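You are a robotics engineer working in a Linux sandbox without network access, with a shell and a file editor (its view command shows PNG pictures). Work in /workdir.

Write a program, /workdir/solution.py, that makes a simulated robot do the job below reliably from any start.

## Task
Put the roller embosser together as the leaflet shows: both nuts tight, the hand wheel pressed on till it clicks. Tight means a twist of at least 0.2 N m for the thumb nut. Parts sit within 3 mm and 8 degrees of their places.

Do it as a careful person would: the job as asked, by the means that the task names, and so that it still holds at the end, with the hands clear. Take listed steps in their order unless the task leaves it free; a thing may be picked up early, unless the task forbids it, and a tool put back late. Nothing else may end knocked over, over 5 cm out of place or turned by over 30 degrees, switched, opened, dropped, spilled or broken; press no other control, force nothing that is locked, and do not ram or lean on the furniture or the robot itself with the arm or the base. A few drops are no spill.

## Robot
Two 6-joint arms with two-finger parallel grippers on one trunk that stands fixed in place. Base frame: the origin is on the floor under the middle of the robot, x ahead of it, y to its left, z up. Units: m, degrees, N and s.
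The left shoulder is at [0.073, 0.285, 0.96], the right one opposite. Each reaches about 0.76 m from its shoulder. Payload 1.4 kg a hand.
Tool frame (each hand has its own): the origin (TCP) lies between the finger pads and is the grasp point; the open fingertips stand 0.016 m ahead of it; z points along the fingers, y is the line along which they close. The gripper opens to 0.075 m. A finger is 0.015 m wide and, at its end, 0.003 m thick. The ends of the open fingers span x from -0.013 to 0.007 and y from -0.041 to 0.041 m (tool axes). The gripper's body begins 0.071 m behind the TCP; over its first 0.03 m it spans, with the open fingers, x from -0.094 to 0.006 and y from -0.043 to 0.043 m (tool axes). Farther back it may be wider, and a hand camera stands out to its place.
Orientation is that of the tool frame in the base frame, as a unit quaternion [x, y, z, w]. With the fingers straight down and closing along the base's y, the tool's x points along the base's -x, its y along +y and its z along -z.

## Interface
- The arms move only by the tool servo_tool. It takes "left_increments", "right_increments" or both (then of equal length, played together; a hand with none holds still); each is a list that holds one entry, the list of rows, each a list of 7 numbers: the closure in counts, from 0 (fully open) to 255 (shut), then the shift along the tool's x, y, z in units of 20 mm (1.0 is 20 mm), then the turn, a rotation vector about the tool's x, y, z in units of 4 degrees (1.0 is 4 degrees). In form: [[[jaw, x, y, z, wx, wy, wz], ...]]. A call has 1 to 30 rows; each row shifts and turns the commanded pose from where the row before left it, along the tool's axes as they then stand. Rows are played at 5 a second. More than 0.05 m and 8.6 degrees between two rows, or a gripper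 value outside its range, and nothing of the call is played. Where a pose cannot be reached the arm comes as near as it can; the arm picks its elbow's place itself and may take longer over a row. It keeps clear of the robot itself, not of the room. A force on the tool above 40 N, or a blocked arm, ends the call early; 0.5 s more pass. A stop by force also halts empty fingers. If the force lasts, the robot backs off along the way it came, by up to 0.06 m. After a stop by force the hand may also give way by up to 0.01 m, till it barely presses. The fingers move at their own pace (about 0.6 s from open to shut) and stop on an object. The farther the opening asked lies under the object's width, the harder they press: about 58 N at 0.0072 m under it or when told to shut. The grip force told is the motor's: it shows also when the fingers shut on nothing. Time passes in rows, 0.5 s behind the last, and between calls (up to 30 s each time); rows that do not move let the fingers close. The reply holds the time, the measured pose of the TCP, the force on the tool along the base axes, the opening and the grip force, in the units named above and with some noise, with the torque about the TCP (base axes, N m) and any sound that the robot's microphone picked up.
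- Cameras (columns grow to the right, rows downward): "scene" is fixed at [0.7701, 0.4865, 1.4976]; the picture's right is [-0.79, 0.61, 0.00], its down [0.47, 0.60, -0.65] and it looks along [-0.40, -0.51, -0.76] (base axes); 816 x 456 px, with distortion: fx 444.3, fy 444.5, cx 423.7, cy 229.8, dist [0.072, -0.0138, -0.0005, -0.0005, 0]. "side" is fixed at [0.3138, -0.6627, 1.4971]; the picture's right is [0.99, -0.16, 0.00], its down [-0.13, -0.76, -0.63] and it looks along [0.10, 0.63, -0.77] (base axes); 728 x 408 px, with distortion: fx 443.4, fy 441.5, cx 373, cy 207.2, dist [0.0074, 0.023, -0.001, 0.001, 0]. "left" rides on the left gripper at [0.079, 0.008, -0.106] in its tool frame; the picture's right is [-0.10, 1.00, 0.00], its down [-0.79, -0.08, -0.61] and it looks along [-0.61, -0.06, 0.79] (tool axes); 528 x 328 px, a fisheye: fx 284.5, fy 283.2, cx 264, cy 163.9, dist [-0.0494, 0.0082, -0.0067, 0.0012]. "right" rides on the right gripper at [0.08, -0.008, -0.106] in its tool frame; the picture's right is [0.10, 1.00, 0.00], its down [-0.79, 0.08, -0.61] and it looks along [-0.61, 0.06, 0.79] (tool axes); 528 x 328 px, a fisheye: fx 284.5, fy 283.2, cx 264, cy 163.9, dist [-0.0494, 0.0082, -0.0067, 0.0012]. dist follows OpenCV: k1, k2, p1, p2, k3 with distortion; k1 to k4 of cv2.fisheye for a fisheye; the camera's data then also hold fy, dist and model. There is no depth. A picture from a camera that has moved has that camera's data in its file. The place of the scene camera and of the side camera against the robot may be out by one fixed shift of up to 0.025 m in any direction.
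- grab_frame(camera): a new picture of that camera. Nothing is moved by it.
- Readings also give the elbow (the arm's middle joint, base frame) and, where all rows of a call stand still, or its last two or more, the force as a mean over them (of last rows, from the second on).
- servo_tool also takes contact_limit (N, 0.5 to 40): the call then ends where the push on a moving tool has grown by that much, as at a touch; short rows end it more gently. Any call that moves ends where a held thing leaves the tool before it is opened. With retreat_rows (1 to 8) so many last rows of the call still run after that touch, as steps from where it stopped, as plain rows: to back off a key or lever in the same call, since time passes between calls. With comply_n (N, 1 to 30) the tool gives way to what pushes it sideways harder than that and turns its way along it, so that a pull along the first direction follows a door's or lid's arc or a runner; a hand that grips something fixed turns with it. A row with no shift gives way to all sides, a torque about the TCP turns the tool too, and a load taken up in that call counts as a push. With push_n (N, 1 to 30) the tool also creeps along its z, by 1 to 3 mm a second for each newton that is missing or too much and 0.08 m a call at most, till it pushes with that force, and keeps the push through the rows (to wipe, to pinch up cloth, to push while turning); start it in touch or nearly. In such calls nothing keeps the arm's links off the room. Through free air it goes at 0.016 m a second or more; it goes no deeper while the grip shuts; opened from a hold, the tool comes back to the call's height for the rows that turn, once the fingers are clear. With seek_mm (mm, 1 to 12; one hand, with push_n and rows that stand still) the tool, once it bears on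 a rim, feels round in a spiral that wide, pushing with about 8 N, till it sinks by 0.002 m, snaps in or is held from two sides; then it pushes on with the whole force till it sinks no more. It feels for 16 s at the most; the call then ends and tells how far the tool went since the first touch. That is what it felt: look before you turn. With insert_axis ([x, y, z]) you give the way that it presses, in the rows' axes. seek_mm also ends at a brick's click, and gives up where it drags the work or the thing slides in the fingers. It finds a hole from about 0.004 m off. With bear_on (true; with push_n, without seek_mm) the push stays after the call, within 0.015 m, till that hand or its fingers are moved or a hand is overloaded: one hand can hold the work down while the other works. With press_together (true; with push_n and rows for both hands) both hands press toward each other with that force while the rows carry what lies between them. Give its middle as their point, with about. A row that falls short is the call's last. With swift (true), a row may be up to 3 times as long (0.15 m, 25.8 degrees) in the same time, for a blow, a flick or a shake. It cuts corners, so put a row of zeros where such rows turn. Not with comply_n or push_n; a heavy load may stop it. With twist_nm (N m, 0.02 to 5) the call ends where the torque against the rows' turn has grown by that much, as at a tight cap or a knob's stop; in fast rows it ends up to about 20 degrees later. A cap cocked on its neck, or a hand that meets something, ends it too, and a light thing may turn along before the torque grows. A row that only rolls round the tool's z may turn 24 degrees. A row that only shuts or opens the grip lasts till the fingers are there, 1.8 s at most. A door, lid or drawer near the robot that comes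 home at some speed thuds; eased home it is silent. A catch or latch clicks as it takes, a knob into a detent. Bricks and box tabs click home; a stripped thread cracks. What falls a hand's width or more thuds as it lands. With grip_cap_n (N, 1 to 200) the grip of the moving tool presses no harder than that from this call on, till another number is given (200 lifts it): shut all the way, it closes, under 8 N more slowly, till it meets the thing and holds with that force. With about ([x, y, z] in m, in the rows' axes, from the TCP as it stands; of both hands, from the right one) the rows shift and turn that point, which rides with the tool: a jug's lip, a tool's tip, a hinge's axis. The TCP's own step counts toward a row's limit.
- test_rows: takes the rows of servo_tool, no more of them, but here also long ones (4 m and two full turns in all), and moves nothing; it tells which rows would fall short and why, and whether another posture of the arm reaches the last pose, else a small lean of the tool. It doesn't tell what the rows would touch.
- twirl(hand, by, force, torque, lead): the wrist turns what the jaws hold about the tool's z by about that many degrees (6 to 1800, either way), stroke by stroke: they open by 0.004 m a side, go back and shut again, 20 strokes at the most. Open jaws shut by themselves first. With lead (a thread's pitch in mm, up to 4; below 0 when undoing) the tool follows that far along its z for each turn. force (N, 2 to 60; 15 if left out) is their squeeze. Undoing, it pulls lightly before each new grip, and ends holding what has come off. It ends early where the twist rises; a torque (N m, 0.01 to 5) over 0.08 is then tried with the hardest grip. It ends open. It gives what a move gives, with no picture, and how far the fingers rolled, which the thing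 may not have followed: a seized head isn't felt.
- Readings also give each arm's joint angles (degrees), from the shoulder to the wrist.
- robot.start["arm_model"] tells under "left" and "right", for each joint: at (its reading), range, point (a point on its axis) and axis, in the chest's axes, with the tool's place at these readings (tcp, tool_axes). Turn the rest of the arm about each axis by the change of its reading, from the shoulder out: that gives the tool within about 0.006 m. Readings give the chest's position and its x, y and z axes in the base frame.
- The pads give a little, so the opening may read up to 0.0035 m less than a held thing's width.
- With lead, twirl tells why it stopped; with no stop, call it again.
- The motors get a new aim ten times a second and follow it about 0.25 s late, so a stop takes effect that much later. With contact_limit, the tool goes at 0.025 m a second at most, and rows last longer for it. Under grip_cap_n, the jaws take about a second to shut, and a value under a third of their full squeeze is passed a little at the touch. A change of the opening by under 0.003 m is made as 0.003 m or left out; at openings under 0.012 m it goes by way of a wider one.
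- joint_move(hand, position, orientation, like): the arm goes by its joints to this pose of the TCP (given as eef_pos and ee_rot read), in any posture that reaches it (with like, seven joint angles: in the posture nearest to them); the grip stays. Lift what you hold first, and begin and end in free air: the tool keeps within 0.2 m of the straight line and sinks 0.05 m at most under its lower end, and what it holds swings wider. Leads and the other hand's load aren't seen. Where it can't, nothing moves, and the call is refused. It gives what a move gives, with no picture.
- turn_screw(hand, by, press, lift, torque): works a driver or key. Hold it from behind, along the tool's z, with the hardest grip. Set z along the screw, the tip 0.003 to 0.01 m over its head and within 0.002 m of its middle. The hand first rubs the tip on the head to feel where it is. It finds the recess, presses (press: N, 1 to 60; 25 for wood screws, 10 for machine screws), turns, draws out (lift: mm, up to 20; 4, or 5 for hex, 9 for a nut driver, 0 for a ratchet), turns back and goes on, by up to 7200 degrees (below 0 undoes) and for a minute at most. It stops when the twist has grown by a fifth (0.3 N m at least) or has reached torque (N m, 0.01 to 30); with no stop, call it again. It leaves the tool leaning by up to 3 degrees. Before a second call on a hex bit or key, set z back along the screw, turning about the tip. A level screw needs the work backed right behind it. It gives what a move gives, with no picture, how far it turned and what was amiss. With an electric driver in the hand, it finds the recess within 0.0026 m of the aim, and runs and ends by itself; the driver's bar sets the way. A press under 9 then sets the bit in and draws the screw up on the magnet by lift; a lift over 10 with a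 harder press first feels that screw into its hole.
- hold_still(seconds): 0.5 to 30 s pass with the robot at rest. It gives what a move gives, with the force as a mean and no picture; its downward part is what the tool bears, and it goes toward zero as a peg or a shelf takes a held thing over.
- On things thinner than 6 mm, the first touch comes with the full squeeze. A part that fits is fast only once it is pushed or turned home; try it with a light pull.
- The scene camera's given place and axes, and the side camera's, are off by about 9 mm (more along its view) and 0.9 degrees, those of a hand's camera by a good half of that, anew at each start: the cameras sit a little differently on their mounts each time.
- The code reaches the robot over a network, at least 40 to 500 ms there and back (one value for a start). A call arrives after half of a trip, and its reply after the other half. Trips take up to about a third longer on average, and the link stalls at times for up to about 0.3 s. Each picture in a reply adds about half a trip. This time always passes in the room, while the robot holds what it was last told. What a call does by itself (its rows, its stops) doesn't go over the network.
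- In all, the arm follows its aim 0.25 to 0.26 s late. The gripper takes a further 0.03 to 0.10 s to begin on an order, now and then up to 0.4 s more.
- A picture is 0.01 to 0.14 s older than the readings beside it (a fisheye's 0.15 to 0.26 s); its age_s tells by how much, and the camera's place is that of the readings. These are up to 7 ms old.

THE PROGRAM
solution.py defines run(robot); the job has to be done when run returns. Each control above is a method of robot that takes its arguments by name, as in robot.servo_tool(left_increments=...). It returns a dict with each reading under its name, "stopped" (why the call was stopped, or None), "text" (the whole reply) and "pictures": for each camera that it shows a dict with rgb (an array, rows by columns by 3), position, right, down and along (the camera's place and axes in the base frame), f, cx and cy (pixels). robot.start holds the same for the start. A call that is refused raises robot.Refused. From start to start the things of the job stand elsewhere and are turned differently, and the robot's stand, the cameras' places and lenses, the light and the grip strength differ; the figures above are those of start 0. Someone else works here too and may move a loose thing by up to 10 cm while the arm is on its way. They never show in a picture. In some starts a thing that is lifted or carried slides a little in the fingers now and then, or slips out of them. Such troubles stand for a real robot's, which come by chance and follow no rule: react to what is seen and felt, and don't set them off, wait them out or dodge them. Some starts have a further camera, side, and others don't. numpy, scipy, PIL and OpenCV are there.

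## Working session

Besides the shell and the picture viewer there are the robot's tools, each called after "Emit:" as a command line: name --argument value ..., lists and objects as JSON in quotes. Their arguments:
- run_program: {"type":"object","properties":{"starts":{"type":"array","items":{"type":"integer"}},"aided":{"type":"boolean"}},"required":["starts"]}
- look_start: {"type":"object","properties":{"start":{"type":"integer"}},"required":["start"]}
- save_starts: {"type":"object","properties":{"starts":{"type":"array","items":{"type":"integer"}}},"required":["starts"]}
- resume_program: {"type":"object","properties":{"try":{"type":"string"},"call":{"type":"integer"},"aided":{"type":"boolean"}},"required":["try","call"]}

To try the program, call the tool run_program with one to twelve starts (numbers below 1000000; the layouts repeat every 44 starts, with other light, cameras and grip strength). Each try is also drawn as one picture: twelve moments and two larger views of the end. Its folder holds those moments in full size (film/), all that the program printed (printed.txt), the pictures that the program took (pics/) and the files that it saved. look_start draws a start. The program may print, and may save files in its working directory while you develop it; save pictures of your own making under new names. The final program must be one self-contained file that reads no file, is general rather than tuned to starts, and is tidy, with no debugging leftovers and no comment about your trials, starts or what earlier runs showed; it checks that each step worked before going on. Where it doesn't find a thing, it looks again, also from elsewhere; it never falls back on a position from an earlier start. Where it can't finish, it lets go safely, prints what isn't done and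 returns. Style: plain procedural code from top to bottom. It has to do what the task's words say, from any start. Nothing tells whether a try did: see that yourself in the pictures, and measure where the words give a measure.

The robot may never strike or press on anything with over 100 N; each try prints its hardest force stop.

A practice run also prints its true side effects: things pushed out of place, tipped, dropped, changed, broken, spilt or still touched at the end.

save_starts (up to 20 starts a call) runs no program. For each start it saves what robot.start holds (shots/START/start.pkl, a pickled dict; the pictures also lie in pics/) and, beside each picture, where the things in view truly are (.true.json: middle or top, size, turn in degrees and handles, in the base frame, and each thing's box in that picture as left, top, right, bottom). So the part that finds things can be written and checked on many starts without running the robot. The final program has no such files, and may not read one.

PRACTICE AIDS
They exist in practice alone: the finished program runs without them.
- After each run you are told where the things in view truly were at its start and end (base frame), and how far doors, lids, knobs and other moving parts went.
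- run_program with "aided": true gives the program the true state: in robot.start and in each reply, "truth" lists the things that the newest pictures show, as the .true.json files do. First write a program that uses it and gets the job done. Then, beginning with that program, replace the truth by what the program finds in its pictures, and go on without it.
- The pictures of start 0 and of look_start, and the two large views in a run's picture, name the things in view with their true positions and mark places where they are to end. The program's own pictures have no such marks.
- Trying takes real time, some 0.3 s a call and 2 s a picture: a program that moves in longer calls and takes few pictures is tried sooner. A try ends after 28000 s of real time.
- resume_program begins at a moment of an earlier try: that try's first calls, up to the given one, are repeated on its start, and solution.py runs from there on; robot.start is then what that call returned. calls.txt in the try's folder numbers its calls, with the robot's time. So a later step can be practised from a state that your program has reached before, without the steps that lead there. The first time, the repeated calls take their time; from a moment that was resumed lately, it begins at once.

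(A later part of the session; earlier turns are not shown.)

```bash
cd /workdir && cut -c1-175 runs/029_start5/log.txt | awk '/SEAT 13/,0' | head -150; grep -h "STOPPED" runs/*/log.txt | sed 's/^\[[0-9]*\] //; s/row [0-9]*/row N/' | sort | uniq -c | sort -rn | cut -c1-260
```

```text
[510] ==== SEAT 13 feed plate t=836
[510] PLAN feed t=836 cpu 0.1 right cost 17 moves 1 rise 0.0 open 17 w 3 skew 0
[513] hover True 0.73 [ 0.25  0.49 -0.48 -0.06  0.22 -0.07] match 0.83 beyond [-0.16  0.11  0.06  0.03  0.   -0.07]
[520] take True w 1.6 [1.37 0.   1.14 0.   0.19 0.  ]
[522] look F0.45 [-0.23  0.54 -0.11] P0.19/754 slip [ 0.1   0.89 -0.04 -2.72 -0.25 -0.76] at [ 7.63 -0.09 31.85 -0.79 -3.06  2.28] true [(array([ 5.9,  0.4, 41.5]), 12)]
[525] look F0.44 [0.86 0.36 0.34] P0.79/258 slip [-0.95  0.27 -1.12 -2.22 -2.04  1.44] at [-2.65  0.52  8.75 -1.59  0.76 -2.88] true [(array([-1.9, -0.4, 10.5]), 1)]
[528] look F0.48 [ 0.17 -0.41 -0.08] P0.74/353 slip [-1.21  0.2  -0.17 -1.12 -0.62  0.99] at [-2.05  0.7  10.61  1.89  1.75 -0.05] true [(array([-1.9, -0.4, 11.5]), 4)]
[531]    r1  -3.5 [-1.24  2.6  11.95  0.87  0.4   0.25] [-2.3, -2.1, -0.7]
[532]    r1  -3.5 [ 0.23 -0.89 10.53  0.63  0.37  0.27] [-1.1, -1.9, 0.9]
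[533]    r1  -3.5 [ 0.31 -0.69  9.07  0.55  0.17  0.44] [0.8, 0.7, 1.5]
[534]    r1  -3.5 [ 0.66 -0.69  8.87  0.55  0.17  0.44] [1.1, 1.5, 3.7]
[535]    r8   0.0 [ 0.29 -1.08  8.91  0.45  0.2   0.44] [1.8, 2.1, 2.2]
[536]    r8   0.0 [ 0.15 -1.16  8.66  0.26  0.42  0.67] [2.2, 1.7, 2.1]
[536]   enter 8.0 -> 8.7
[538] look F0.44 [ 1.64 -0.57  0.14] P0.79/260 slip [-0.93 -0.07  1.29  0.51  0.06  0.35] at [-0.55  0.86  8.35  1.28  2.32 -0.01] true [(array([-0.5, -0.2,  8.5]), 3)]
[541]    r1  -3.5 [-1.29  1.73 11.21  0.22  0.03 -0.15] [-2.1, -1.9, 0.4]
[542]    r1  -3.5 [-1.53  0.36 10.45 -0.18 -0.06  0.01] [-3.0, -3.6, 0.6]
[543]    r1  -3.5 [-1.5  -0.39 10.55 -0.4  -0.03 -0.21] [6.2, 7.3, 1.5]
[544]    r8   0.0 [-0.31 -2.44 10.55 -1.01 -0.06 -0.16] [1.9, 1.3, 0.6]
[545]    r8   0.0 [-1.32 -4.4  10.19 -1.28 -0.22 -0.13] [-3.0, -2.2, 0.8]
[545]   enter 8.7 -> 10.2
[547]    r1  -3.5 [ 0.18  0.89 18.46  0.96  0.08  0.01] [-2.0, -3.5, -0.6]
[548]    r1  -3.5 [-0.02 -0.41 15.21  1.06  0.04  0.02] [-3.3, -3.0, -1.1]
[549]    r1  -3.5 [-0.2  -0.56 11.68  1.2   0.11  0.  ] [-0.5, -0.8, 0.1]
[550]    r1  -3.5 [ 0.54 -2.52 10.04  0.86  0.11  0.01] [0.0, 0.3, 0.3]
[551]    r1  -3.5 [ 0.15 -2.9   9.84  0.82 -0.02 -0.08] [0.9, -0.2, 0.9]
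[552]    r8   0.0 [ 1.02 -4.61  9.87  0.07 -0.13 -0.01] [1.7, 1.6, 2.3]
[553]    r8   0.0 [ 1.11 -5.85  9.87 -0.2   0.22  0.08] [2.9, 2.6, 1.8]
[553]   enter 10.2 -> 9.9
[555]    r1  -3.5 [ 0.83  3.9  14.41  1.03 -0.04  0.14] [-1.8, -2.1, -0.9]
[556]    r1  -3.5 [ 0.37  2.3  10.44  1.28 -0.01  0.13] [-3.2, -1.6, 0.0]
[557]    r1  -3.5 [ 1.23  1.43  8.63  1.14 -0.08  0.15] [-1.2, -0.9, 0.2]
[558]    r1  -3.5 [ 1.53  1.59  6.64  1.14 -0.09  0.04] [0.1, 1.0, 0.9]
[558]   enter 10.2 -> 6.6
[559]    r1 -12.6 [ 0.57  1.16  1.76  1.13 -0.12 -0.07] [-5.7, -4.8, 3.7]
[560]    r8   0.0 [ 1.81  1.49  2.21  1.1  -0.2   0.06] [-1.0, 0.5, 4.0]
[560]   slide_down 0.0 -> 2.2
[562] put_in True
[564] look F0.47 [-1.14  0.45 -0.42]
[564] CHECK true [(array([0.9, 0.1, 1.5]), 0)]
[564] SAVED s13
[564] ==== SEAT 14 hand wheel t=902
[564] PLAN wheel t=902 cpu 0.0 right cost 25 moves 1 rise 0.0 open 62 w 48 skew 0
[566] hover True 0.45 [  -0.1     0.62   -0.02   -0.     -0.01 -179.88] match 0.85 beyond [-0.51  0.13 -0.27 -0.14  0.12  0.09]
[566] PLAN wheel t=910 cpu 0.9 right cost 70 moves 2 rise 0.0 open 28 w 14 skew 0
[568] hover True 0.52 [-2.47 -0.1  -0.35 -0.    0.   -0.52] match 0.69 beyond [ 0.29 -0.9  -0.37 -0.29 -0.09 -0.2 ]
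[575] take True w 13.8 [-0.4   0.    0.16  0.   -0.17  0.  ]
[575] SET DOWN
[581] PLAN wheel t=930 cpu 0.0 right cost 14 moves 1 rise 0.0 open 62 w 48 skew 0
[583] hover True 0.66 [ 1.11 -3.22  1.11  0.   -0.   -0.53] match 0.98 beyond [-0.39 -1.32  0.04 -0.12  0.02 -0.04]
[588] take True w 46.5 [-0.88  0.   -0.31  0.   -0.22  0.  ]
[590] look F0.52 [-0.44  1.49  0.26] P0.00/0 slip [ 0.  0. -0.  0.  0.  0.] at [31.03  6.89 -6.14  0.5  -0.16  0.09] true []
[593]    r1  -3.5 [16.73 -1.1   0.01  0.36  0.3  -0.1 ] [3.5, 11.3, -1.0]
[594]    r1  -3.5 [12.85  0.73 -0.17  0.41  0.44 -0.12] [-0.1, 3.3, -0.6]
[595]    r1  -3.5 [11.1   0.05  0.03  0.27  0.24  0.06] [-0.5, 2.0, -0.7]
[595]   enter 14.0 -> 11.1
[596]    r1 -13.1 [ 8.88  0.28  0.88  0.12 -1.38  0.8 ] [1.4, 11.0, -1.9]
[597]    r8   0.0 [ 8.44 -0.64  3.34 -0.02 -1.85  0.79] [-5.7, -9.1, -0.2]
[597]   slide_down 2.0 -> 8.4
[599] NOTE heard: thud
[599] put_in True
[601] look F0.56 [ 0.82 -1.8  -0.3 ]
[601] CHECK true []
[601] SAVED wheel601
[602]        lag [ 1.83  0.71 -6.49 -0.23  0.55  0.68] F [1.6, -0.9, 0.0] T [-0.01, 0.03, -0.07] w 0.0534 
[603]        lag [ 0.46 -0.37  0.21 -0.32 -0.02  0.49] F [0.6, 0.6, 1.2] T [-0.02, 0.01, -0.01] w 0.0582 
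[604] look F0.69 [-0.12  0.26 -0.3 ]
[605]        lag [-9.68 -7.84 20.14 -0.35  0.05  0.89] F [-0.4, -0.6, 0.9] T [0.01, 0.01, -0.02] w 0.0582 
[606]        lag [-20.05 -15.62  41.05  -0.4    0.11   1.31] F [0.2, 0.1, 0.9] T [-0.01, 0.01, 0.0] w 0.0582 
[607]        lag [-30.43 -23.4   61.96  -0.45   0.17   1.73] F [-1.0, -0.8, 0.3] T [0.0, 0.02, 0.01] w 0.0582 
[608]        lag [-56.79 -42.09 116.94  -0.57   0.23   2.15] F [0.3, 0.3, 0.6] T [-0.01, 0.0, 0.0] w 0.0582 
[609]        lag [-79.21 -57.98 163.68  -0.67   0.28   2.5 ] F [-0.7, -1.4, 1.2] T [-0.03, 0.04, 0.0] w 0.0582 
[610]        lag [-101.62  -73.77  210.42   -0.78    0.33    2.86] F [-1.4, 0.5, -0.7] T [0.02, 0.03, 0.0] w 0.0582 
[611]        lag [-101.32  -73.57  209.92   -0.53    0.4     2.81] F [-0.78, 0.56, 0.33] T [-0.01, 0.01, 0.0] w 0.0 
[612]        lag [-101.12  -73.67  209.92   -0.51    0.44    2.67] F [-0.35, -0.68, 0.03] T [0.04, 0.0, 0.02] w 0.058 
[613]        lag [-97.78 -74.15 207.83   0.05   0.31   2.79] F [-0.1, -0.3, -1.1] T [-0.01, -0.03, -0.01] w 0.058 
[613] PRESSED False t=980
[613] SAVED wheel613
[614]        lag [-49.51 -77.73 135.52  -0.47   0.52   1.18] F [0.0, 1.8, -1.4] T [-0.05, -0.03, 0.01] w 0.058 
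[615]        lag [-3.91 -1.83  0.12 -0.62  0.54  0.4 ] F [-0.1, 0.6, 0.6] T [0.03, 0.09, -0.02] w 0.058 
[616] look F0.73 [ 0.5  -0.22  0.17]
[617]        lag [-15.57  -8.84  18.93  -1.09   0.99   0.45] F [-0.8, -0.4, -0.1] T [-0.03, 0.03, 0.02] w 0.058 
[618]        lag [-27.96 -16.25  38.85  -1.55   1.46   0.51] F [-0.4, -1.2, 0.8] T [0.0, 0.04, -0.01] w 0.058 
[619]        lag [-40.34 -23.67  58.78  -2.02   1.93   0.57] F [-0.6, -0.4, 1.0] T [-0.01, 0.05, 0.0] w 0.058 
[620]        lag [-68.94 -41.87 112.51  -2.64   2.47   0.56] F [-0.1, -0.3, 0.7] T [-0.04, 0.04, 0.01] w 0.058 
[621]        lag [-93.35 -57.34 158.19  -3.13   2.83   0.54] F [-0.5, 0.5, 0.2] T [-0.01, 0.03, -0.01] w 0.058 
[622]        lag [-117.74  -72.81  203.86   -3.63    3.2     0.53] F [0.3, 0.0, 0.0] T [-0.02, 0.03, -0.02] w 0.058 
[623]        lag [-117.14  -72.41  203.76   -3.32    3.03    0.5 ] F [-0.35, -0.63, 0.2] T [0.0, -0.02, -0.01] w 0.0 
[624]        lag [-117.24  -72.41  203.86   -3.32    3.03    0.5 ] F [0.08, -0.63, 0.0] T [-0.02, -0.03, 0.05] w 0.0577 
[625]        lag [-112.75  -67.35  204.01   -2.65    2.97    0.62] F [-0.1, 0.5, -0.5] T [0.02, -0.03, 0.01] w 0.0577 
[625] PRESSED False t=994
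[625] SAVED wheel625
[626]        lag [-61.4  -64.77 145.82  -2.42   1.93  -0.53] F [-0.3, 2.4, -0.7] T [0.0, -0.03, 0.01] w 0.0577 
[627]        lag [ 1.3  -3.57 -0.18 -0.71  0.1   0.55] F [-0.4, 0.7, 0.7] T [-0.01, 0.02, 0.03] w 0.0577 
[628] look F0.71 [ 0.64  0.53 -0.06]
[629]        lag [ -8.57 -11.23  19.18  -0.84   0.52   0.57] F [-0.6, -0.4, 1.3] T [0.0, 0.05, 0.04] w 0.0577 
[630]        lag [-18.69 -19.48  39.61  -1.01   0.9    0.55] F [0.3, -0.3, 0.6] T [-0.02, 0.02, 0.01] w 0.0577 
[631]        lag [-28.8  -27.74  60.04  -1.18   1.28   0.54] F [0.7, 0.5, 0.3] T [0.02, 0.06, 0.0] w 0.0577 
[632]        lag [-54.84 -47.02 114.46  -1.44   1.72   0.45] F [-0.7, 0.4, -0.1] T [-0.01, 0.01, -0.03] w 0.0577 
[633]        lag [-76.98 -63.42 160.72  -1.67   2.09   0.37] F [-0.2, -0.2, -0.4] T [-0.01, 0.02, 0.03] w 0.0577 
[634]        lag [-99.11 -79.81 206.87  -1.9    2.46   0.29] F [-1.2, -0.2, 1.1] T [0.01, 0.03, 0.02] w 0.0577 
[635]        lag [-98.61 -79.51 206.67  -1.52   2.45   0.27] F [-0.47, 0.45, 0.6] T [-0.02, 0.0, 0.01] w 0.0 
[636]        lag [-98.21 -80.01 206.87  -1.65   2.38   0.37] F [-0.26, 0.92, 0.12] T [-0.01, -0.02, 0.0] w 0.0582 
[637]        lag [-96.43 -76.97 205.66  -1.3    2.09   0.53] F [0.4, -0.1, -0.6] T [-0.03, -0.01, -0.02] w 0.0582 
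[637] PRESSED False t=1008
[639] END t=1015 cpu 58
      4 STOPPED servo_tool stopped in row N (left hand): the torque grew by the amount asked; the commanded pose is now the measured one
      3 STOPPED servo_tool stopped in row N (right hand): the torque grew by the amount asked; the commanded pose is now the measured one
      2 STOPPED servo_tool stopped in row N (left hand): the held thing left the tool; the commanded pose is now the measured one
      1 STOPPED twirl the grip shut on nothing
      1 STOPPED servo_tool stopped in row N (right hand): the held thing left the tool; the commanded pose is now the measured one
      1 STOPPED servo_tool stopped in row N (left hand): the arm was blocked (arm near the robot's body); the commanded pose is now the measured one
```

```bash
cd /workdir && ls runs/026_start32 | head -50; cat runs/026_start32/solution.py 2>/dev/null | head -80; tail -40 runs/026_start32/log.txt | cut -c1-200; grep -n "PRESS\|heard" runs/02[3-9]*/log.txt | cut -c1-150
```

```text
168_pre.jpg
186_end.jpg
c0.pkl
calls.txt
film
film.png
log.txt
pics
printed.txt
solution.py
import sys; sys.path.insert(0,'/workdir/tools')
from live import *
def clamp(tilt,ty,tz,side=-1,flare=-1):
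    z=np.array([0,side*np.sin(np.radians(tilt)),-np.cos(np.radians(tilt))]);y=flare*X;R=np.c_[np.cross(y,z),y,z]
    return pose(R,np.array([93,ty,tz])*MM-.016*z)
def run(robot):
    cell=load(Proxy(robot),'/workdir/runs/025_start32/w1.pkl')
    arm=[a for a in cell['arms'] if a['held']][0];t=arm['held']
    log(true_in_frame('wheel'),true_in_frame('rubber'))
    S=SEATS[-1];F=cell['frame']['pose']
    here=inverse(F)@t['pose'];place=pose(here[:3,:3],S['pose'][:3,3])
    ok=lower(cell,arm,place,.016,.001)
    let_go(cell,arm,.06,.03*Z);t['seat']=S;t['pose']=F@S['pose']
    c=clamp(20,2,45,1,-1);arm['asked']=.058
    travel(cell,arm,F@c@shift(z=-.04))
    v=look_at_frame(cell,arm);shot(cell,v,'pre');F=cell['frame']['pose']
    log(true_in_frame('wheel'),true_in_frame('rubber'))
    settle_at(cell,arm,F@c@shift(z=-.03))
    advance(cell,arm,F@c,.04);settle_at(cell,arm,F@c,1.2*MM,2);state(cell,arm)
    save(cell,'c0')
    for cap in (10,16,22,28,35,45,200):
        set_opening(cell,arm,0.0,grip_cap_n=cap);log(cap,brief(cell['reply']),cell['reply'][arm['hand']+'_finger_force']);state(cell,arm)
        v=take_view(cell,arm);log(true_in_frame('wheel'),true_in_frame('rubber'))
    shot(cell,v,'end')
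    let_go(cell,arm,.058,-.04*tool_now(arm)[:3,2])
    v=take_view(cell,arm);log(true_in_frame('wheel'),true_in_frame('rubber'))
[163] [(array([115.,  19.,  37.]), 91, 158.0, [13, 62])] [(array([ 9., 18., 38.]), 90, 0.0, [17, 58])]
[164]    r0.0 [-0.07  0.99  0.48  0.29 -0.34 -0.17] [0.0, -2.6, -0.7]
[168] [(array([105.,  19.,  37.]), 90, 180.0, [11, 63])] [(array([ 8., 18., 38.]), 90, 0.0, [17, 58])]
[172]  lag [-0.66 -1.15 -6.28  0.05 -0.51 -0.01] F [2.4, -1.6, -0.9] T [-0.01, -0.06, -0.03] w 0.057 
[172] SAVED c0
[173] 10 time_s: 250.3 8.2
[173]  lag [-1.06 -0.15 -7.98 -0.31 -0.28  0.06] F [0.09, -0.15, 0.04] T [-0.04, -0.02, 0.0] w 0.0363 
[174] [(array([104.,  19.,  37.]), 89, -173.0, [11, 63])] [(array([ 8., 18., 38.]), 90, 0.0, [17, 58])]
[175] 16 time_s: 252.1 12.0
[175]  lag [-1.16  0.15 -7.98 -0.18 -0.28 -0.04] F [0.0, 0.38, 0.35] T [-0.26, -0.11, -0.08] w 0.0355 
[176] [(array([103.,  19.,  37.]), 89, -168.0, [11, 63])] [(array([ 8., 18., 38.]), 90, 0.0, [17, 58])]
[177] NOTE heard: snap
[177] HEARD heard: snap
[177] 22 time_s: 253.9 | heard: snap 21.9
[177]  lag [-1.46  0.35 -7.98 -0.13 -0.16 -0.38] F [-0.69, 1.5, 0.75] T [-0.4, -0.15, -0.1] w 0.0344 
[178] [(array([103.,  19.,  38.]), 89, -166.0, [12, 64])] [(array([ 8., 18., 38.]), 90, 0.0, [17, 58])]
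[179] 28 time_s: 255.8 27.6
[179]  lag [-1.46  0.35 -7.98 -0.13 -0.16 -0.38] F [0.01, 1.15, 0.2] T [-0.43, -0.12, -0.13] w 0.0344 
[180] [(array([103.,  19.,  38.]), 89, -166.0, [12, 64])] [(array([ 8., 18., 38.]), 90, 0.0, [17, 58])]
[181] 35 time_s: 257.7 33.0
[181]  lag [-1.46  0.35 -7.98 -0.13 -0.16 -0.38] F [-0.01, 1.12, 0.09] T [-0.39, -0.08, -0.14] w 0.034 
[182] [(array([103.,  19.,  38.]), 89, -166.0, [12, 64])] [(array([ 8., 18., 38.]), 90, 0.0, [17, 58])]
[183] 45 time_s: 259.0 44.0
[183]  lag [-1.46  0.35 -7.98 -0.13 -0.16 -0.38] F [-0.03, 1.73, 0.42] T [-0.53, -0.15, -0.19] w 0.034 
[184] [(array([102.,  19.,  38.]), 89, -166.0, [12, 64])] [(array([ 8., 19., 38.]), 90, 0.0, [17, 58])]
[185] 200 time_s: 260.8 56.2
[185]  lag [-1.56  0.35 -7.98 -0.25 -0.16 -0.39] F [-0.11, 1.59, 0.66] T [-0.58, -0.15, -0.2] w 0.0337 
[186] [(array([102.,  19.,  38.]), 89, -166.0, [12, 64])] [(array([ 8., 19., 38.]), 90, 0.0, [17, 58])]
[189] [(array([103.,  19.,  38.]), 90, -180.0, [12, 64])] [(array([ 8., 19., 38.]), 90, 0.0, [17, 58])]
runs/026_start32/log.txt:12:[177] NOTE heard: snap
runs/026_start32/log.txt:13:[177] HEARD heard: snap
runs/026_start32/log.txt:14:[177] 22 time_s: 253.9 | heard: snap 21.9
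runs/029_start5/log.txt:408:[599] NOTE heard: thud
runs/029_start5/log.txt:425:[613] PRESSED False t=980
runs/029_start5/log.txt:439:[625] PRESSED False t=994
runs/029_start5/log.txt:453:[637] PRESSED False t=1008
runs/029_start7/log.txt:408:[518] PRESSED False t=893
runs/029_start7/log.txt:422:[530] PRESSED False t=908
runs/029_start7/log.txt:436:[542] PRESSED False t=924
runs/029_start8/log.txt:366:[478] PRESSED False t=711
runs/029_start8/log.txt:380:[490] PRESSED False t=724
runs/029_start8/log.txt:394:[502] PRESSED False t=737
```

```bash
cd /workdir && cut -c1-175 runs/029_start7/log.txt | awk '/SEAT 13/,0' | head -90; grep -B6 -A6 "left the tool" runs/02[7-9]*/log.txt | cut -c1-200 | head -80
```

```text
[413] ==== SEAT 13 feed plate t=735
[413] PLAN feed t=735 cpu 0.1 right cost 17 moves 1 rise 0.0 open 17 w 3 skew 0
[416] hover True 0.69 [ 0.26  0.78 -0.22 -0.01  0.19  0.07] match 0.85 beyond [-0.72 -1.32  0.42 -0.02  0.04 -0.02]
[423] take True w 1.7 [4.08 0.   0.47 0.   0.71 0.  ]
[425] look F0.52 [1.51 0.48 0.04] P0.73/644 slip [-3.43 -0.1   0.68  0.61 -0.1   0.3 ] at [-0.4  -3.02 23.06 -0.42  0.6  -0.13] true [(array([-1.2, -4.4, 21.5]), 0)]
[428]    r1  -3.5 [-0.48 -0.41 12.09  0.01  0.09 -0.12] [-0.5, -0.6, 0.5]
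[429]    r1  -3.5 [-0.86 -0.8  11.7  -0.21  0.14 -0.25] [4.2, 5.3, 1.1]
[430]    r1  -3.5 [-0.26 -0.44 11.33 -0.49  0.04 -0.01] [1.0, 1.1, 5.2]
[431]    r8   0.0 [ 0.73 -0.61 11.32 -0.68  0.21 -0.02] [0.4, 0.2, 2.9]
[432]    r8   0.0 [ 1.13 -4.   11.45 -1.32  0.02 -0.22] [2.1, 1.8, 2.5]
[432]   enter 8.0 -> 11.5
[434] look F0.49 [ 0.49 -0.04 -0.18] P0.82/219 slip [-2.69 -0.26  0.64  1.03 -1.89  0.59] at [-1.98  8.69 10.42 -0.27  0.41 -0.23] true [(array([-1.7,  6.4, 10.5]), 2)]
[437]    r1  -3.5 [-0.37  0.83 14.8   0.11  0.15  0.28] [-1.3, -0.6, 1.5]
[438]    r1  -3.5 [-1.29 -0.04 11.77 -0.14  0.1   0.18] [4.4, 5.0, 0.9]
[439]    r1  -3.5 [-0.71  0.26  9.74 -0.26  0.15  0.3 ] [2.1, 2.0, 2.0]
[440]    r1  -3.5 [-0.92  0.18  9.46 -0.25  0.13  0.17] [2.7, 2.7, 5.1]
[441]    r1  -3.5 [-0.79 -0.01  9.36 -0.25  0.13  0.17] [2.9, 2.4, 5.7]
[442]    r8   0.0 [ 0.43 -3.79  9.91 -0.93 -0.13  0.23] [2.1, 1.7, 2.9]
[443]    r8   0.0 [ 0.32 -4.9   9.59 -1.14 -0.08  0.11] [2.3, 0.9, 2.7]
[443]   enter 11.0 -> 9.6
[445]    r1  -3.5 [-0.78 -0.16 11.6   1.12  0.26  0.02] [-2.8, -2.2, -0.9]
[446]    r1  -3.5 [-0.63 -0.18  9.78  1.12  0.28  0.13] [-0.5, 0.2, 0.1]
[447]    r8   0.0 [ 0.4  -3.53  9.9   0.84  0.11  0.05] [2.2, 3.2, 1.9]
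[448]    r8   0.0 [ 0.57 -4.66  9.57  0.55  0.32  0.  ] [2.6, 1.6, 1.3]
[448]   enter 11.0 -> 9.6
[450]    r1  -3.5 [ 0.03  4.41 15.43  1.23  0.19 -0.1 ] [-4.6, -4.3, -0.3]
[451]    r1  -3.5 [ 1.01  2.12 14.87  1.08  0.12 -0.07] [5.3, 4.6, -0.5]
[452]    r8   0.0 [ 1.53  3.42 10.49  1.38 -0.09 -0.05] [3.0, 2.2, 0.1]
[453]    r8   0.0 [ 3.4   0.67 10.76  0.94 -0.29  0.13] [3.1, 1.4, 0.7]
[453]   enter 11.0 -> 10.8
[455] look F0.54 [-0.15 -0.02 -0.4 ] P0.76/599 slip [-3.38 -0.08  1.    0.8  -0.15  0.23] at [-1.31  0.79 21.41  2.47 -0.31  0.93] true [(array([-0.9,  0. , 20.5]), 3)]
[458]    r1  -3.5 [-1.67 -0.48 18.68 -0.15  0.    0.19] [5.4, 5.3, 0.1]
[459]    r1  -3.5 [-1.13 -1.19 16.15 -0.36  0.07  0.17] [1.0, -0.2, 0.3]
[460]    r1  -3.5 [-1.21 -0.58 12.48 -0.15 -0.02  0.08] [-0.6, -1.0, -0.3]
[461]    r1  -3.5 [-1.78 -1.93 10.93 -0.39 -0.05  0.09] [-0.2, -0.7, 0.4]
[462]    r1  -3.5 [-1.8  -1.91  9.95 -0.5  -0.05 -0.03] [1.5, 2.7, 3.0]
[463]    r1  -3.5 [-1.53 -1.8   9.71 -0.75 -0.06  0.08] [2.3, 2.3, 4.7]
[464]    r8   0.0 [-1.95 -3.47 10.28 -1.23 -0.05 -0.02] [1.2, 2.7, 4.0]
[465]    r8   0.0 [-2.84 -3.92  9.88 -1.44 -0.   -0.14] [-2.4, -2.5, 2.3]
[465]   enter 11.0 -> 9.9
[467] look F0.53 [0.06 0.86 0.7 ] P0.80/338 slip [-3.01  0.04  1.04  1.1  -1.18  0.45] at [-3.09  4.59 15.22 -0.3   0.94 -1.22] true [(array([-2.9,  2.4, 14.5]), 2)]
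[469]    r1  -3.5 [ 1.97  0.03 15.77  0.4   0.28 -0.25] [-0.7, -0.9, -0.4]
[470]    r1  -3.5 [ 2.34 -1.12 12.82  0.26  0.21 -0.24] [-0.5, -1.5, 0.7]
[471]    r1  -3.5 [ 1.93 -1.91 11.51  0.12  0.12 -0.33] [3.0, 2.5, 1.7]
[472]    r1  -3.5 [ 2.06 -1.88 11.02  0.15  0.22 -0.35] [2.8, 0.7, 3.3]
[473]    r8   0.0 [ 3.02 -5.32 10.68 -0.53  0.34 -0.25] [0.6, 0.3, 2.4]
[474]    r8   0.0 [ 3.03 -6.9  10.83 -0.9   0.35 -0.23] [2.7, 2.4, 2.4]
[474]   enter 11.0 -> 10.8
[476]    r1  -3.5 [ 0.4   6.09 13.55  1.19 -0.12  0.19] [-8.1, -6.4, 0.1]
[477]    r1  -3.5 [ 0.32  4.25 11.4   1.09 -0.08  0.18] [-8.6, -6.5, -0.9]
[478]    r8   0.0 [-1.53  2.66  8.09  1.15 -0.25 -0.01] [2.4, 2.1, 0.6]
[478]   enter 11.0 -> 8.1
[479]    r1 -14.1 [-1.55  2.03  4.65  0.66 -0.35 -0.11] [1.3, 1.7, 4.2]
[480]    r8   0.0 [-1.13  2.26  4.73  0.73 -0.47  0.03] [0.6, 1.3, 3.4]
[480]   slide_down 0.0 -> 4.7
[482] put_in True
[484] look F0.59 [-1.46  0.7  -0.3 ]
[484] CHECK true [(array([-0.9,  0. ,  6.5]), 4)]
[484] SAVED s13
[484] ==== SEAT 14 hand wheel t=832
[484] PLAN wheel t=832 cpu 0.0 right cost 21 moves 1 rise 0.0 open 62 w 48 skew 0
[486] hover True 0.73 [-0.    2.04  0.44 -0.    0.    0.05] match 0.99 beyond [-0.11  0.12  0.19  0.06  0.04  0.03]
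[493] take True w 46.3 [ 0.1   0.   -1.53  0.   -0.06  0.  ]
[496] look F0.66 [ 1.68 -0.31  0.03] P0.63/353 slip [ 2.11 -0.11 -0.36  0.02 -0.4  -0.08] at [26.42  1.73 -0.07 -0.02 -0.63  0.57] true []
[499]    r1  -3.5 [17.02  0.34 -2.66  0.55  0.4   0.07] [1.2, 3.8, -0.6]
[500]    r1  -3.5 [13.46 -0.33  0.34  0.53  0.42  0.06] [2.8, 9.6, -1.8]
[501]    r1  -3.5 [11.58 -0.9   0.18  0.32  0.33  0.1 ] [0.5, 3.4, 0.1]
[501]   enter 14.0 -> 11.6
[502]    r1 -13.6 [-0.7  -1.03  0.84  0.03  0.15  0.16] [0.2, 4.2, 0.5]
[502]   slide_down 2.0 -> -0.7
[504] put_in True
[506] look F0.55 [ 1.1  -2.47 -0.11]
[506] CHECK true [(array([ 1.3, -1.4, -1. ]), 90)]
[506] SAVED wheel506
[507]        lag [ 4.24 -3.4  -1.59 -0.38 -0.48  0.23] F [2.1, 0.3, 2.1] T [-0.04, 0.06, 0.04] w 0.0533 
[508]        lag [-1.39 -0.12  0.09 -0.36  0.34  0.85] F [0.2, -0.4, 1.2] T [0.02, 0.01, -0.02] w 0.0583 
[509] look F0.67 [-1.28 -0.42 -0.11]
[510]        lag [-14.11  -7.92  22.53  -0.54   0.88   1.4 ] F [0.1, 3.2, 1.8] T [0.03, 0.05, -0.01] w 0.0583 
[511]        lag [-26.34 -15.09  45.33  -0.64   1.43   2.13] F [-1.2, 0.4, -0.6] T [0.01, 0.03, 0.01] w 0.0583 
[512]        lag [-38.66 -22.34  68.16  -0.75   1.98   2.85] F [-0.3, -0.2, 0.6] T [-0.05, 0.04, -0.01] w 0.0583 
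[513]        lag [-68.41 -39.89 125.19  -0.95   2.82   3.67] F [-1.3, 1.0, 1.5] T [-0.03, 0.04, 0.01] w 0.0583 
[514]        lag [-93.7  -54.81 173.66  -1.13   3.52   4.36] F [-0.4, 1.2, -0.3] T [-0.02, 0.03, -0.02] w 0.0583 
[515]        lag [-118.99  -69.73  222.13   -1.3     4.23    5.06] F [0.0, 0.6, 1.6] T [-0.01, 0.04, 0.02] w 0.0583 
[516]        lag [-118.69  -69.23  222.13   -0.94    3.97    4.9 ] F [-0.2, 1.07, 0.46] T [-0.02, 0.04, 0.01] w 0.0 
[517]        lag [-118.09  -68.63  222.13   -0.95    3.83    5.03] F [-0.2, 0.37, 0.42] T [0.0, -0.05, -0.01] w 0.0583 
[518]        lag [-112.72  -69.4   221.98   -0.48    3.73    4.95] F [0.6, -1.3, -0.6] T [0.0, -0.03, -0.01] w 0.0583 
[518] PRESSED False t=893
[518] SAVED wheel518
[519]        lag [-46.23 -76.69 144.79  -1.21   2.94   2.85] F [-0.6, 1.0, -2.1] T [0.02, -0.03, 0.01] w 0.0583 
[520]        lag [-0.13 -4.69 -0.31 -0.54  0.09  0.03] F [-0.4, -0.2, 0.7] T [-0.01, 0.01, 0.02] w 0.0583 
```

```bash
cd /workdir && grep -B2 -A3 "TRAVEL FAILED" runs/02[7-9]*/log.txt | cut -c1-220 | head -60; grep "FRAME AT" runs/02[7-9]*/log.txt; grep -h -B3 -A2 "left the tool" runs/*/log.txt | cut -c1-200 | head -40
```

```text
runs/027_start2/log.txt-[270] hover True 0.75 [ -0.57   0.21  -0.03  60.94 169.39  -0.  ] beyond [-1.09 -1.66  0.35 -0.12 -0.01 -0.07]
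runs/027_start2/log.txt-[270] PLAN half t=431 cpu 5.6 right cost 131 moves 2 rise 3.5 open 46 w 32 skew 0
runs/027_start2/log.txt:[273] TRAVEL FAILED right [ -1.97   0.25 -59.93   0.14   0.42   0.22]
runs/027_start2/log.txt-[274] hover True 0.51 [-0.98 -0.21  0.49 -0.   -0.    0.03] beyond [-1.66  1.16  0.91 -0.32  0.12  0.19]
runs/027_start2/log.txt-[280] take True w 30.9 [-0.58  0.   -0.36  0.   -0.02  0.  ]
runs/027_start2/log.txt-[280] SET DOWN
--
runs/027_start2/log.txt-[307] hover True 0.74 [ -0.97   3.6    0.04   0.     0.   180.  ] beyond [-1.09 -1.46  0.58 -0.13  0.05 -0.12]
runs/027_start2/log.txt-[307] PLAN half t=505 cpu 6.2 right cost 132 moves 2 rise 3.5 open 46 w 32 skew 0
runs/027_start2/log.txt:[310] TRAVEL FAILED right [ -1.2    1.31 -22.69   0.09   0.25   0.33]
runs/027_start2/log.txt-[311] hover True 0.55 [-0.61 -0.69  0.2  -0.   -0.   -0.47] beyond [-2.03  1.31  1.38 -0.29  0.03  0.18]
runs/027_start2/log.txt-[318] take True w 30.9 [0.18 0.   0.03 0.   0.01 0.  ]
runs/027_start2/log.txt-[318] SET DOWN
runs/027_start2/log.txt:[41] FRAME AT [438.64  -4.14 748.57] 118.57743847216054 t=82
runs/027_start5/log.txt:[70] FRAME AT [370.61  81.43 746.51] 126.75775768005518 t=127
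runs/027_start7/log.txt:[140] FRAME AT [408.3   46.98 747.43] 113.81511989972289 t=257
runs/027_start8/log.txt:[36] FRAME AT [372.15 -48.73 748.32] 122.64857438043416 t=69
runs/029_start2/log.txt:[44] FRAME AT [432.73   7.06 748.01] 120.78251179293413 t=94
runs/029_start5/log.txt:[60] FRAME AT [377.15  77.97 748.67] 124.25922838308993 t=116
runs/029_start7/log.txt:[38] FRAME AT [383.72  46.79 748.07] 121.0533177524733 t=81
runs/029_start8/log.txt:[46] FRAME AT [377.33 -62.17 748.32] 122.04879701891218 t=94
[123] turned 11 w 0.0241 f 6.1 lag [-0.52 -0.34 -0.65 -0.32  0.33  1.18] F [2.16, -0.92, 0.09] T [-0.03, 0.0, 0.16] w 0.0241 
[125]    back lag [ 1.03  0.22  0.01  0.06  0.26 -0.3 ] F [5.0, 0.6, -0.4] T [-0.05, 0.06, -0.04] w 0.044 
[126]     [2.2 2.9 1.1 2.7] [(array([-80.,  -3., 106.]), 0, -72.0, [101, 111])] [(array([ 0.,  0., 56.]), 0, -90.0, [0, 111])]
[128] STOPPED servo_tool stopped in row 10 (left hand): the held thing left the tool; the commanded pose is now the measured one
[128] turned 12 w 0.0241 f 11.2 lag [ 0. -0. -0.  0.  0.  0.] F [-0.5, 0.4, -0.9] T [-0.04, 0.01, -0.04] w 0.0 stopped in row 10 (left hand): the held thing left the tool; the commanded pose is now th
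[130]    back lag [-0.77  3.32  0.21  1.08 -0.08 -0.34] F [1.1, -0.8, 0.5] T [0.01, 0.04, -0.09] w 0.044 
[132] STOPPED servo_tool stopped in row 6 (left hand): the held thing left the tool; the commanded pose is now the measured one
[132] turned 13 w 0.0237 f 11.8 lag [ 0.  0. -0.  0.  0.  0.] F [-3.4, 0.0, -0.9] T [-0.06, -0.09, -0.04] w 0.0 stopped in row 6 (left hand): the held thing left the tool; the commanded pose is now th
--
[79]        lag [ 1.03 -0.61  1.91  0.2  -0.54 -0.03] F [-5.18, -2.69, -0.34] T [0.01, -0.02, 0.01] w 0.0 
[80]        lag [ 2.63  0.12  8.43  0.29 -0.88 -0.17] F [3.75, 1.92, 5.39] T [0.02, -0.01, -0.02] w 0.0 
[81]        lag [ 1.73  0.82  7.33  0.45 -0.6  -0.17] F [1.67, 0.83, 3.27] T [0.04, 0.01, -0.02] w 0.0053 
[82] STOPPED servo_tool stopped in row 3 (right hand): the held thing left the tool; the commanded pose is now the measured one
[82]        lag [ 0.  0. -0.  0.  0.  0.] F [1.1, 0.6, -1.7] T [0.01, -0.05, 0.01] w 0.0023 stopped in row 3 (right hand): the held thing left the tool; the commanded pose is now the measured one
[83] sync 0.9s lag [ 0.4  -0.5  -0.4   0.   -0.   -0.11] F [-0.4, -0.1, -0.6] T [0.02, 0.0, -0.02] w 0.0023 
[83] time_s: 136.4
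```

```bash
cd /workdir && head -12 src/g_detect.py; cat scratch/b6.py; ls runs/029_start7/*check*.jpg
```

```text
# ---------------------------------------------------------------- finding the parts

# Mean and scatter of log(red / green), log(blue / green) and log(brightness), with the table top as white.
COLOURS = {"frame": ((0.62, 0.16, -0.05), (0.22, 0.09, 0.45)), "bridge": ((0.56, 0.15, 0.0), (0.2, 0.09, 0.4)),
           "pad": ((1.45, -0.15, -0.3), (0.33, 0.15, 0.7)), "half": ((0.16, -0.92, -0.3), (0.15, 0.3, 0.9)),
           "flower": ((0.19, -1.05, -0.1), (0.13, 0.32, 0.5)), "wheel": ((-1.3, -0.02, -0.6), (0.33, 0.12, 0.6)),
           "rubber": ((0.03, 0.0, -2.05), (0.14, 0.14, 0.45)), "double": ((0.02, -0.1, -0.5), (0.12, 0.14, 0.65)),
           "nut": ((-0.06, 0.09, 0.1), (0.08, 0.11, 0.5)), "feed": ((-0.04, 0.04, 0.3), (0.06, 0.07, 0.3)),
           "mat": ((-0.36, -0.16, -0.92), (0.09, 0.08, 0.32)), "wood": ((0.11, -0.3, -0.15), (0.07, 0.13, 0.3))}
# The ways a part can lie, each with the turn about the vertical after which it looks the same.
import sys;sys.path[:0]=['/workdir/tools','/workdir/scratch']
from b4 import *
np.set_printoptions(precision=0)
ims=[]
for f in sorted(glob.glob('runs/029_start*/*check*.view'),key=lambda f:(f.split('check_')[1],f)):
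    k=f.split('check_')[1][:-5]
    cell,v=load_view(f);relook(cell,v)
    seated=[t for t in cell['things'] if t['seat'] and t['kind']==k]
    t=max(seated,key=lambda t:[i for i,s in enumerate(SEATS) if s is t['seat']][0])
    others=[u for u in cell['things'] if u is not t]
    out=[]
    for r in(-4,-2,0,2,4,6,8,12,16):
        g=make_thing(k,cell['frame']['pose']@shift(*guide_axes(k)[:,2]*r*MM)@t['seat']['pose'],spread_of(.5*MM,1))
        adjust([v],[g],(2,2),others);out.append(100*g['support'])
        if r==0: seen=g['seen'];d=gap(t['pose'],g['pose'])
    print(f[9:-5].ljust(26),'%4.0f'%seen,np.array(out),'%.1f'%(d[2]*1000))
    if 'start5' in f or 'start7' in f: ims.append(label(cut(v,t,[t],cell['things'],r=45,s=3),f[9:-5]))
grid(ims,6,'scratch/v.jpg')
runs/029_start7/063_check_half.jpg
runs/029_start7/085_check_half.jpg
runs/029_start7/110_check_rubber.jpg
runs/029_start7/132_check_double.jpg
runs/029_start7/159_check_double.jpg
runs/029_start7/183_check_flower.jpg
runs/029_start7/206_check_half.jpg
runs/029_start7/233_check_half.jpg
runs/029_start7/254_check_pad.jpg
runs/029_start7/277_check_pad.jpg
runs/029_start7/299_check_bridge.jpg
runs/029_start7/321_check_nut.jpg
runs/029_start7/378_check_nut.jpg
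runs/029_start7/484_check_feed.jpg
runs/029_start7/506_check_wheel.jpg
```

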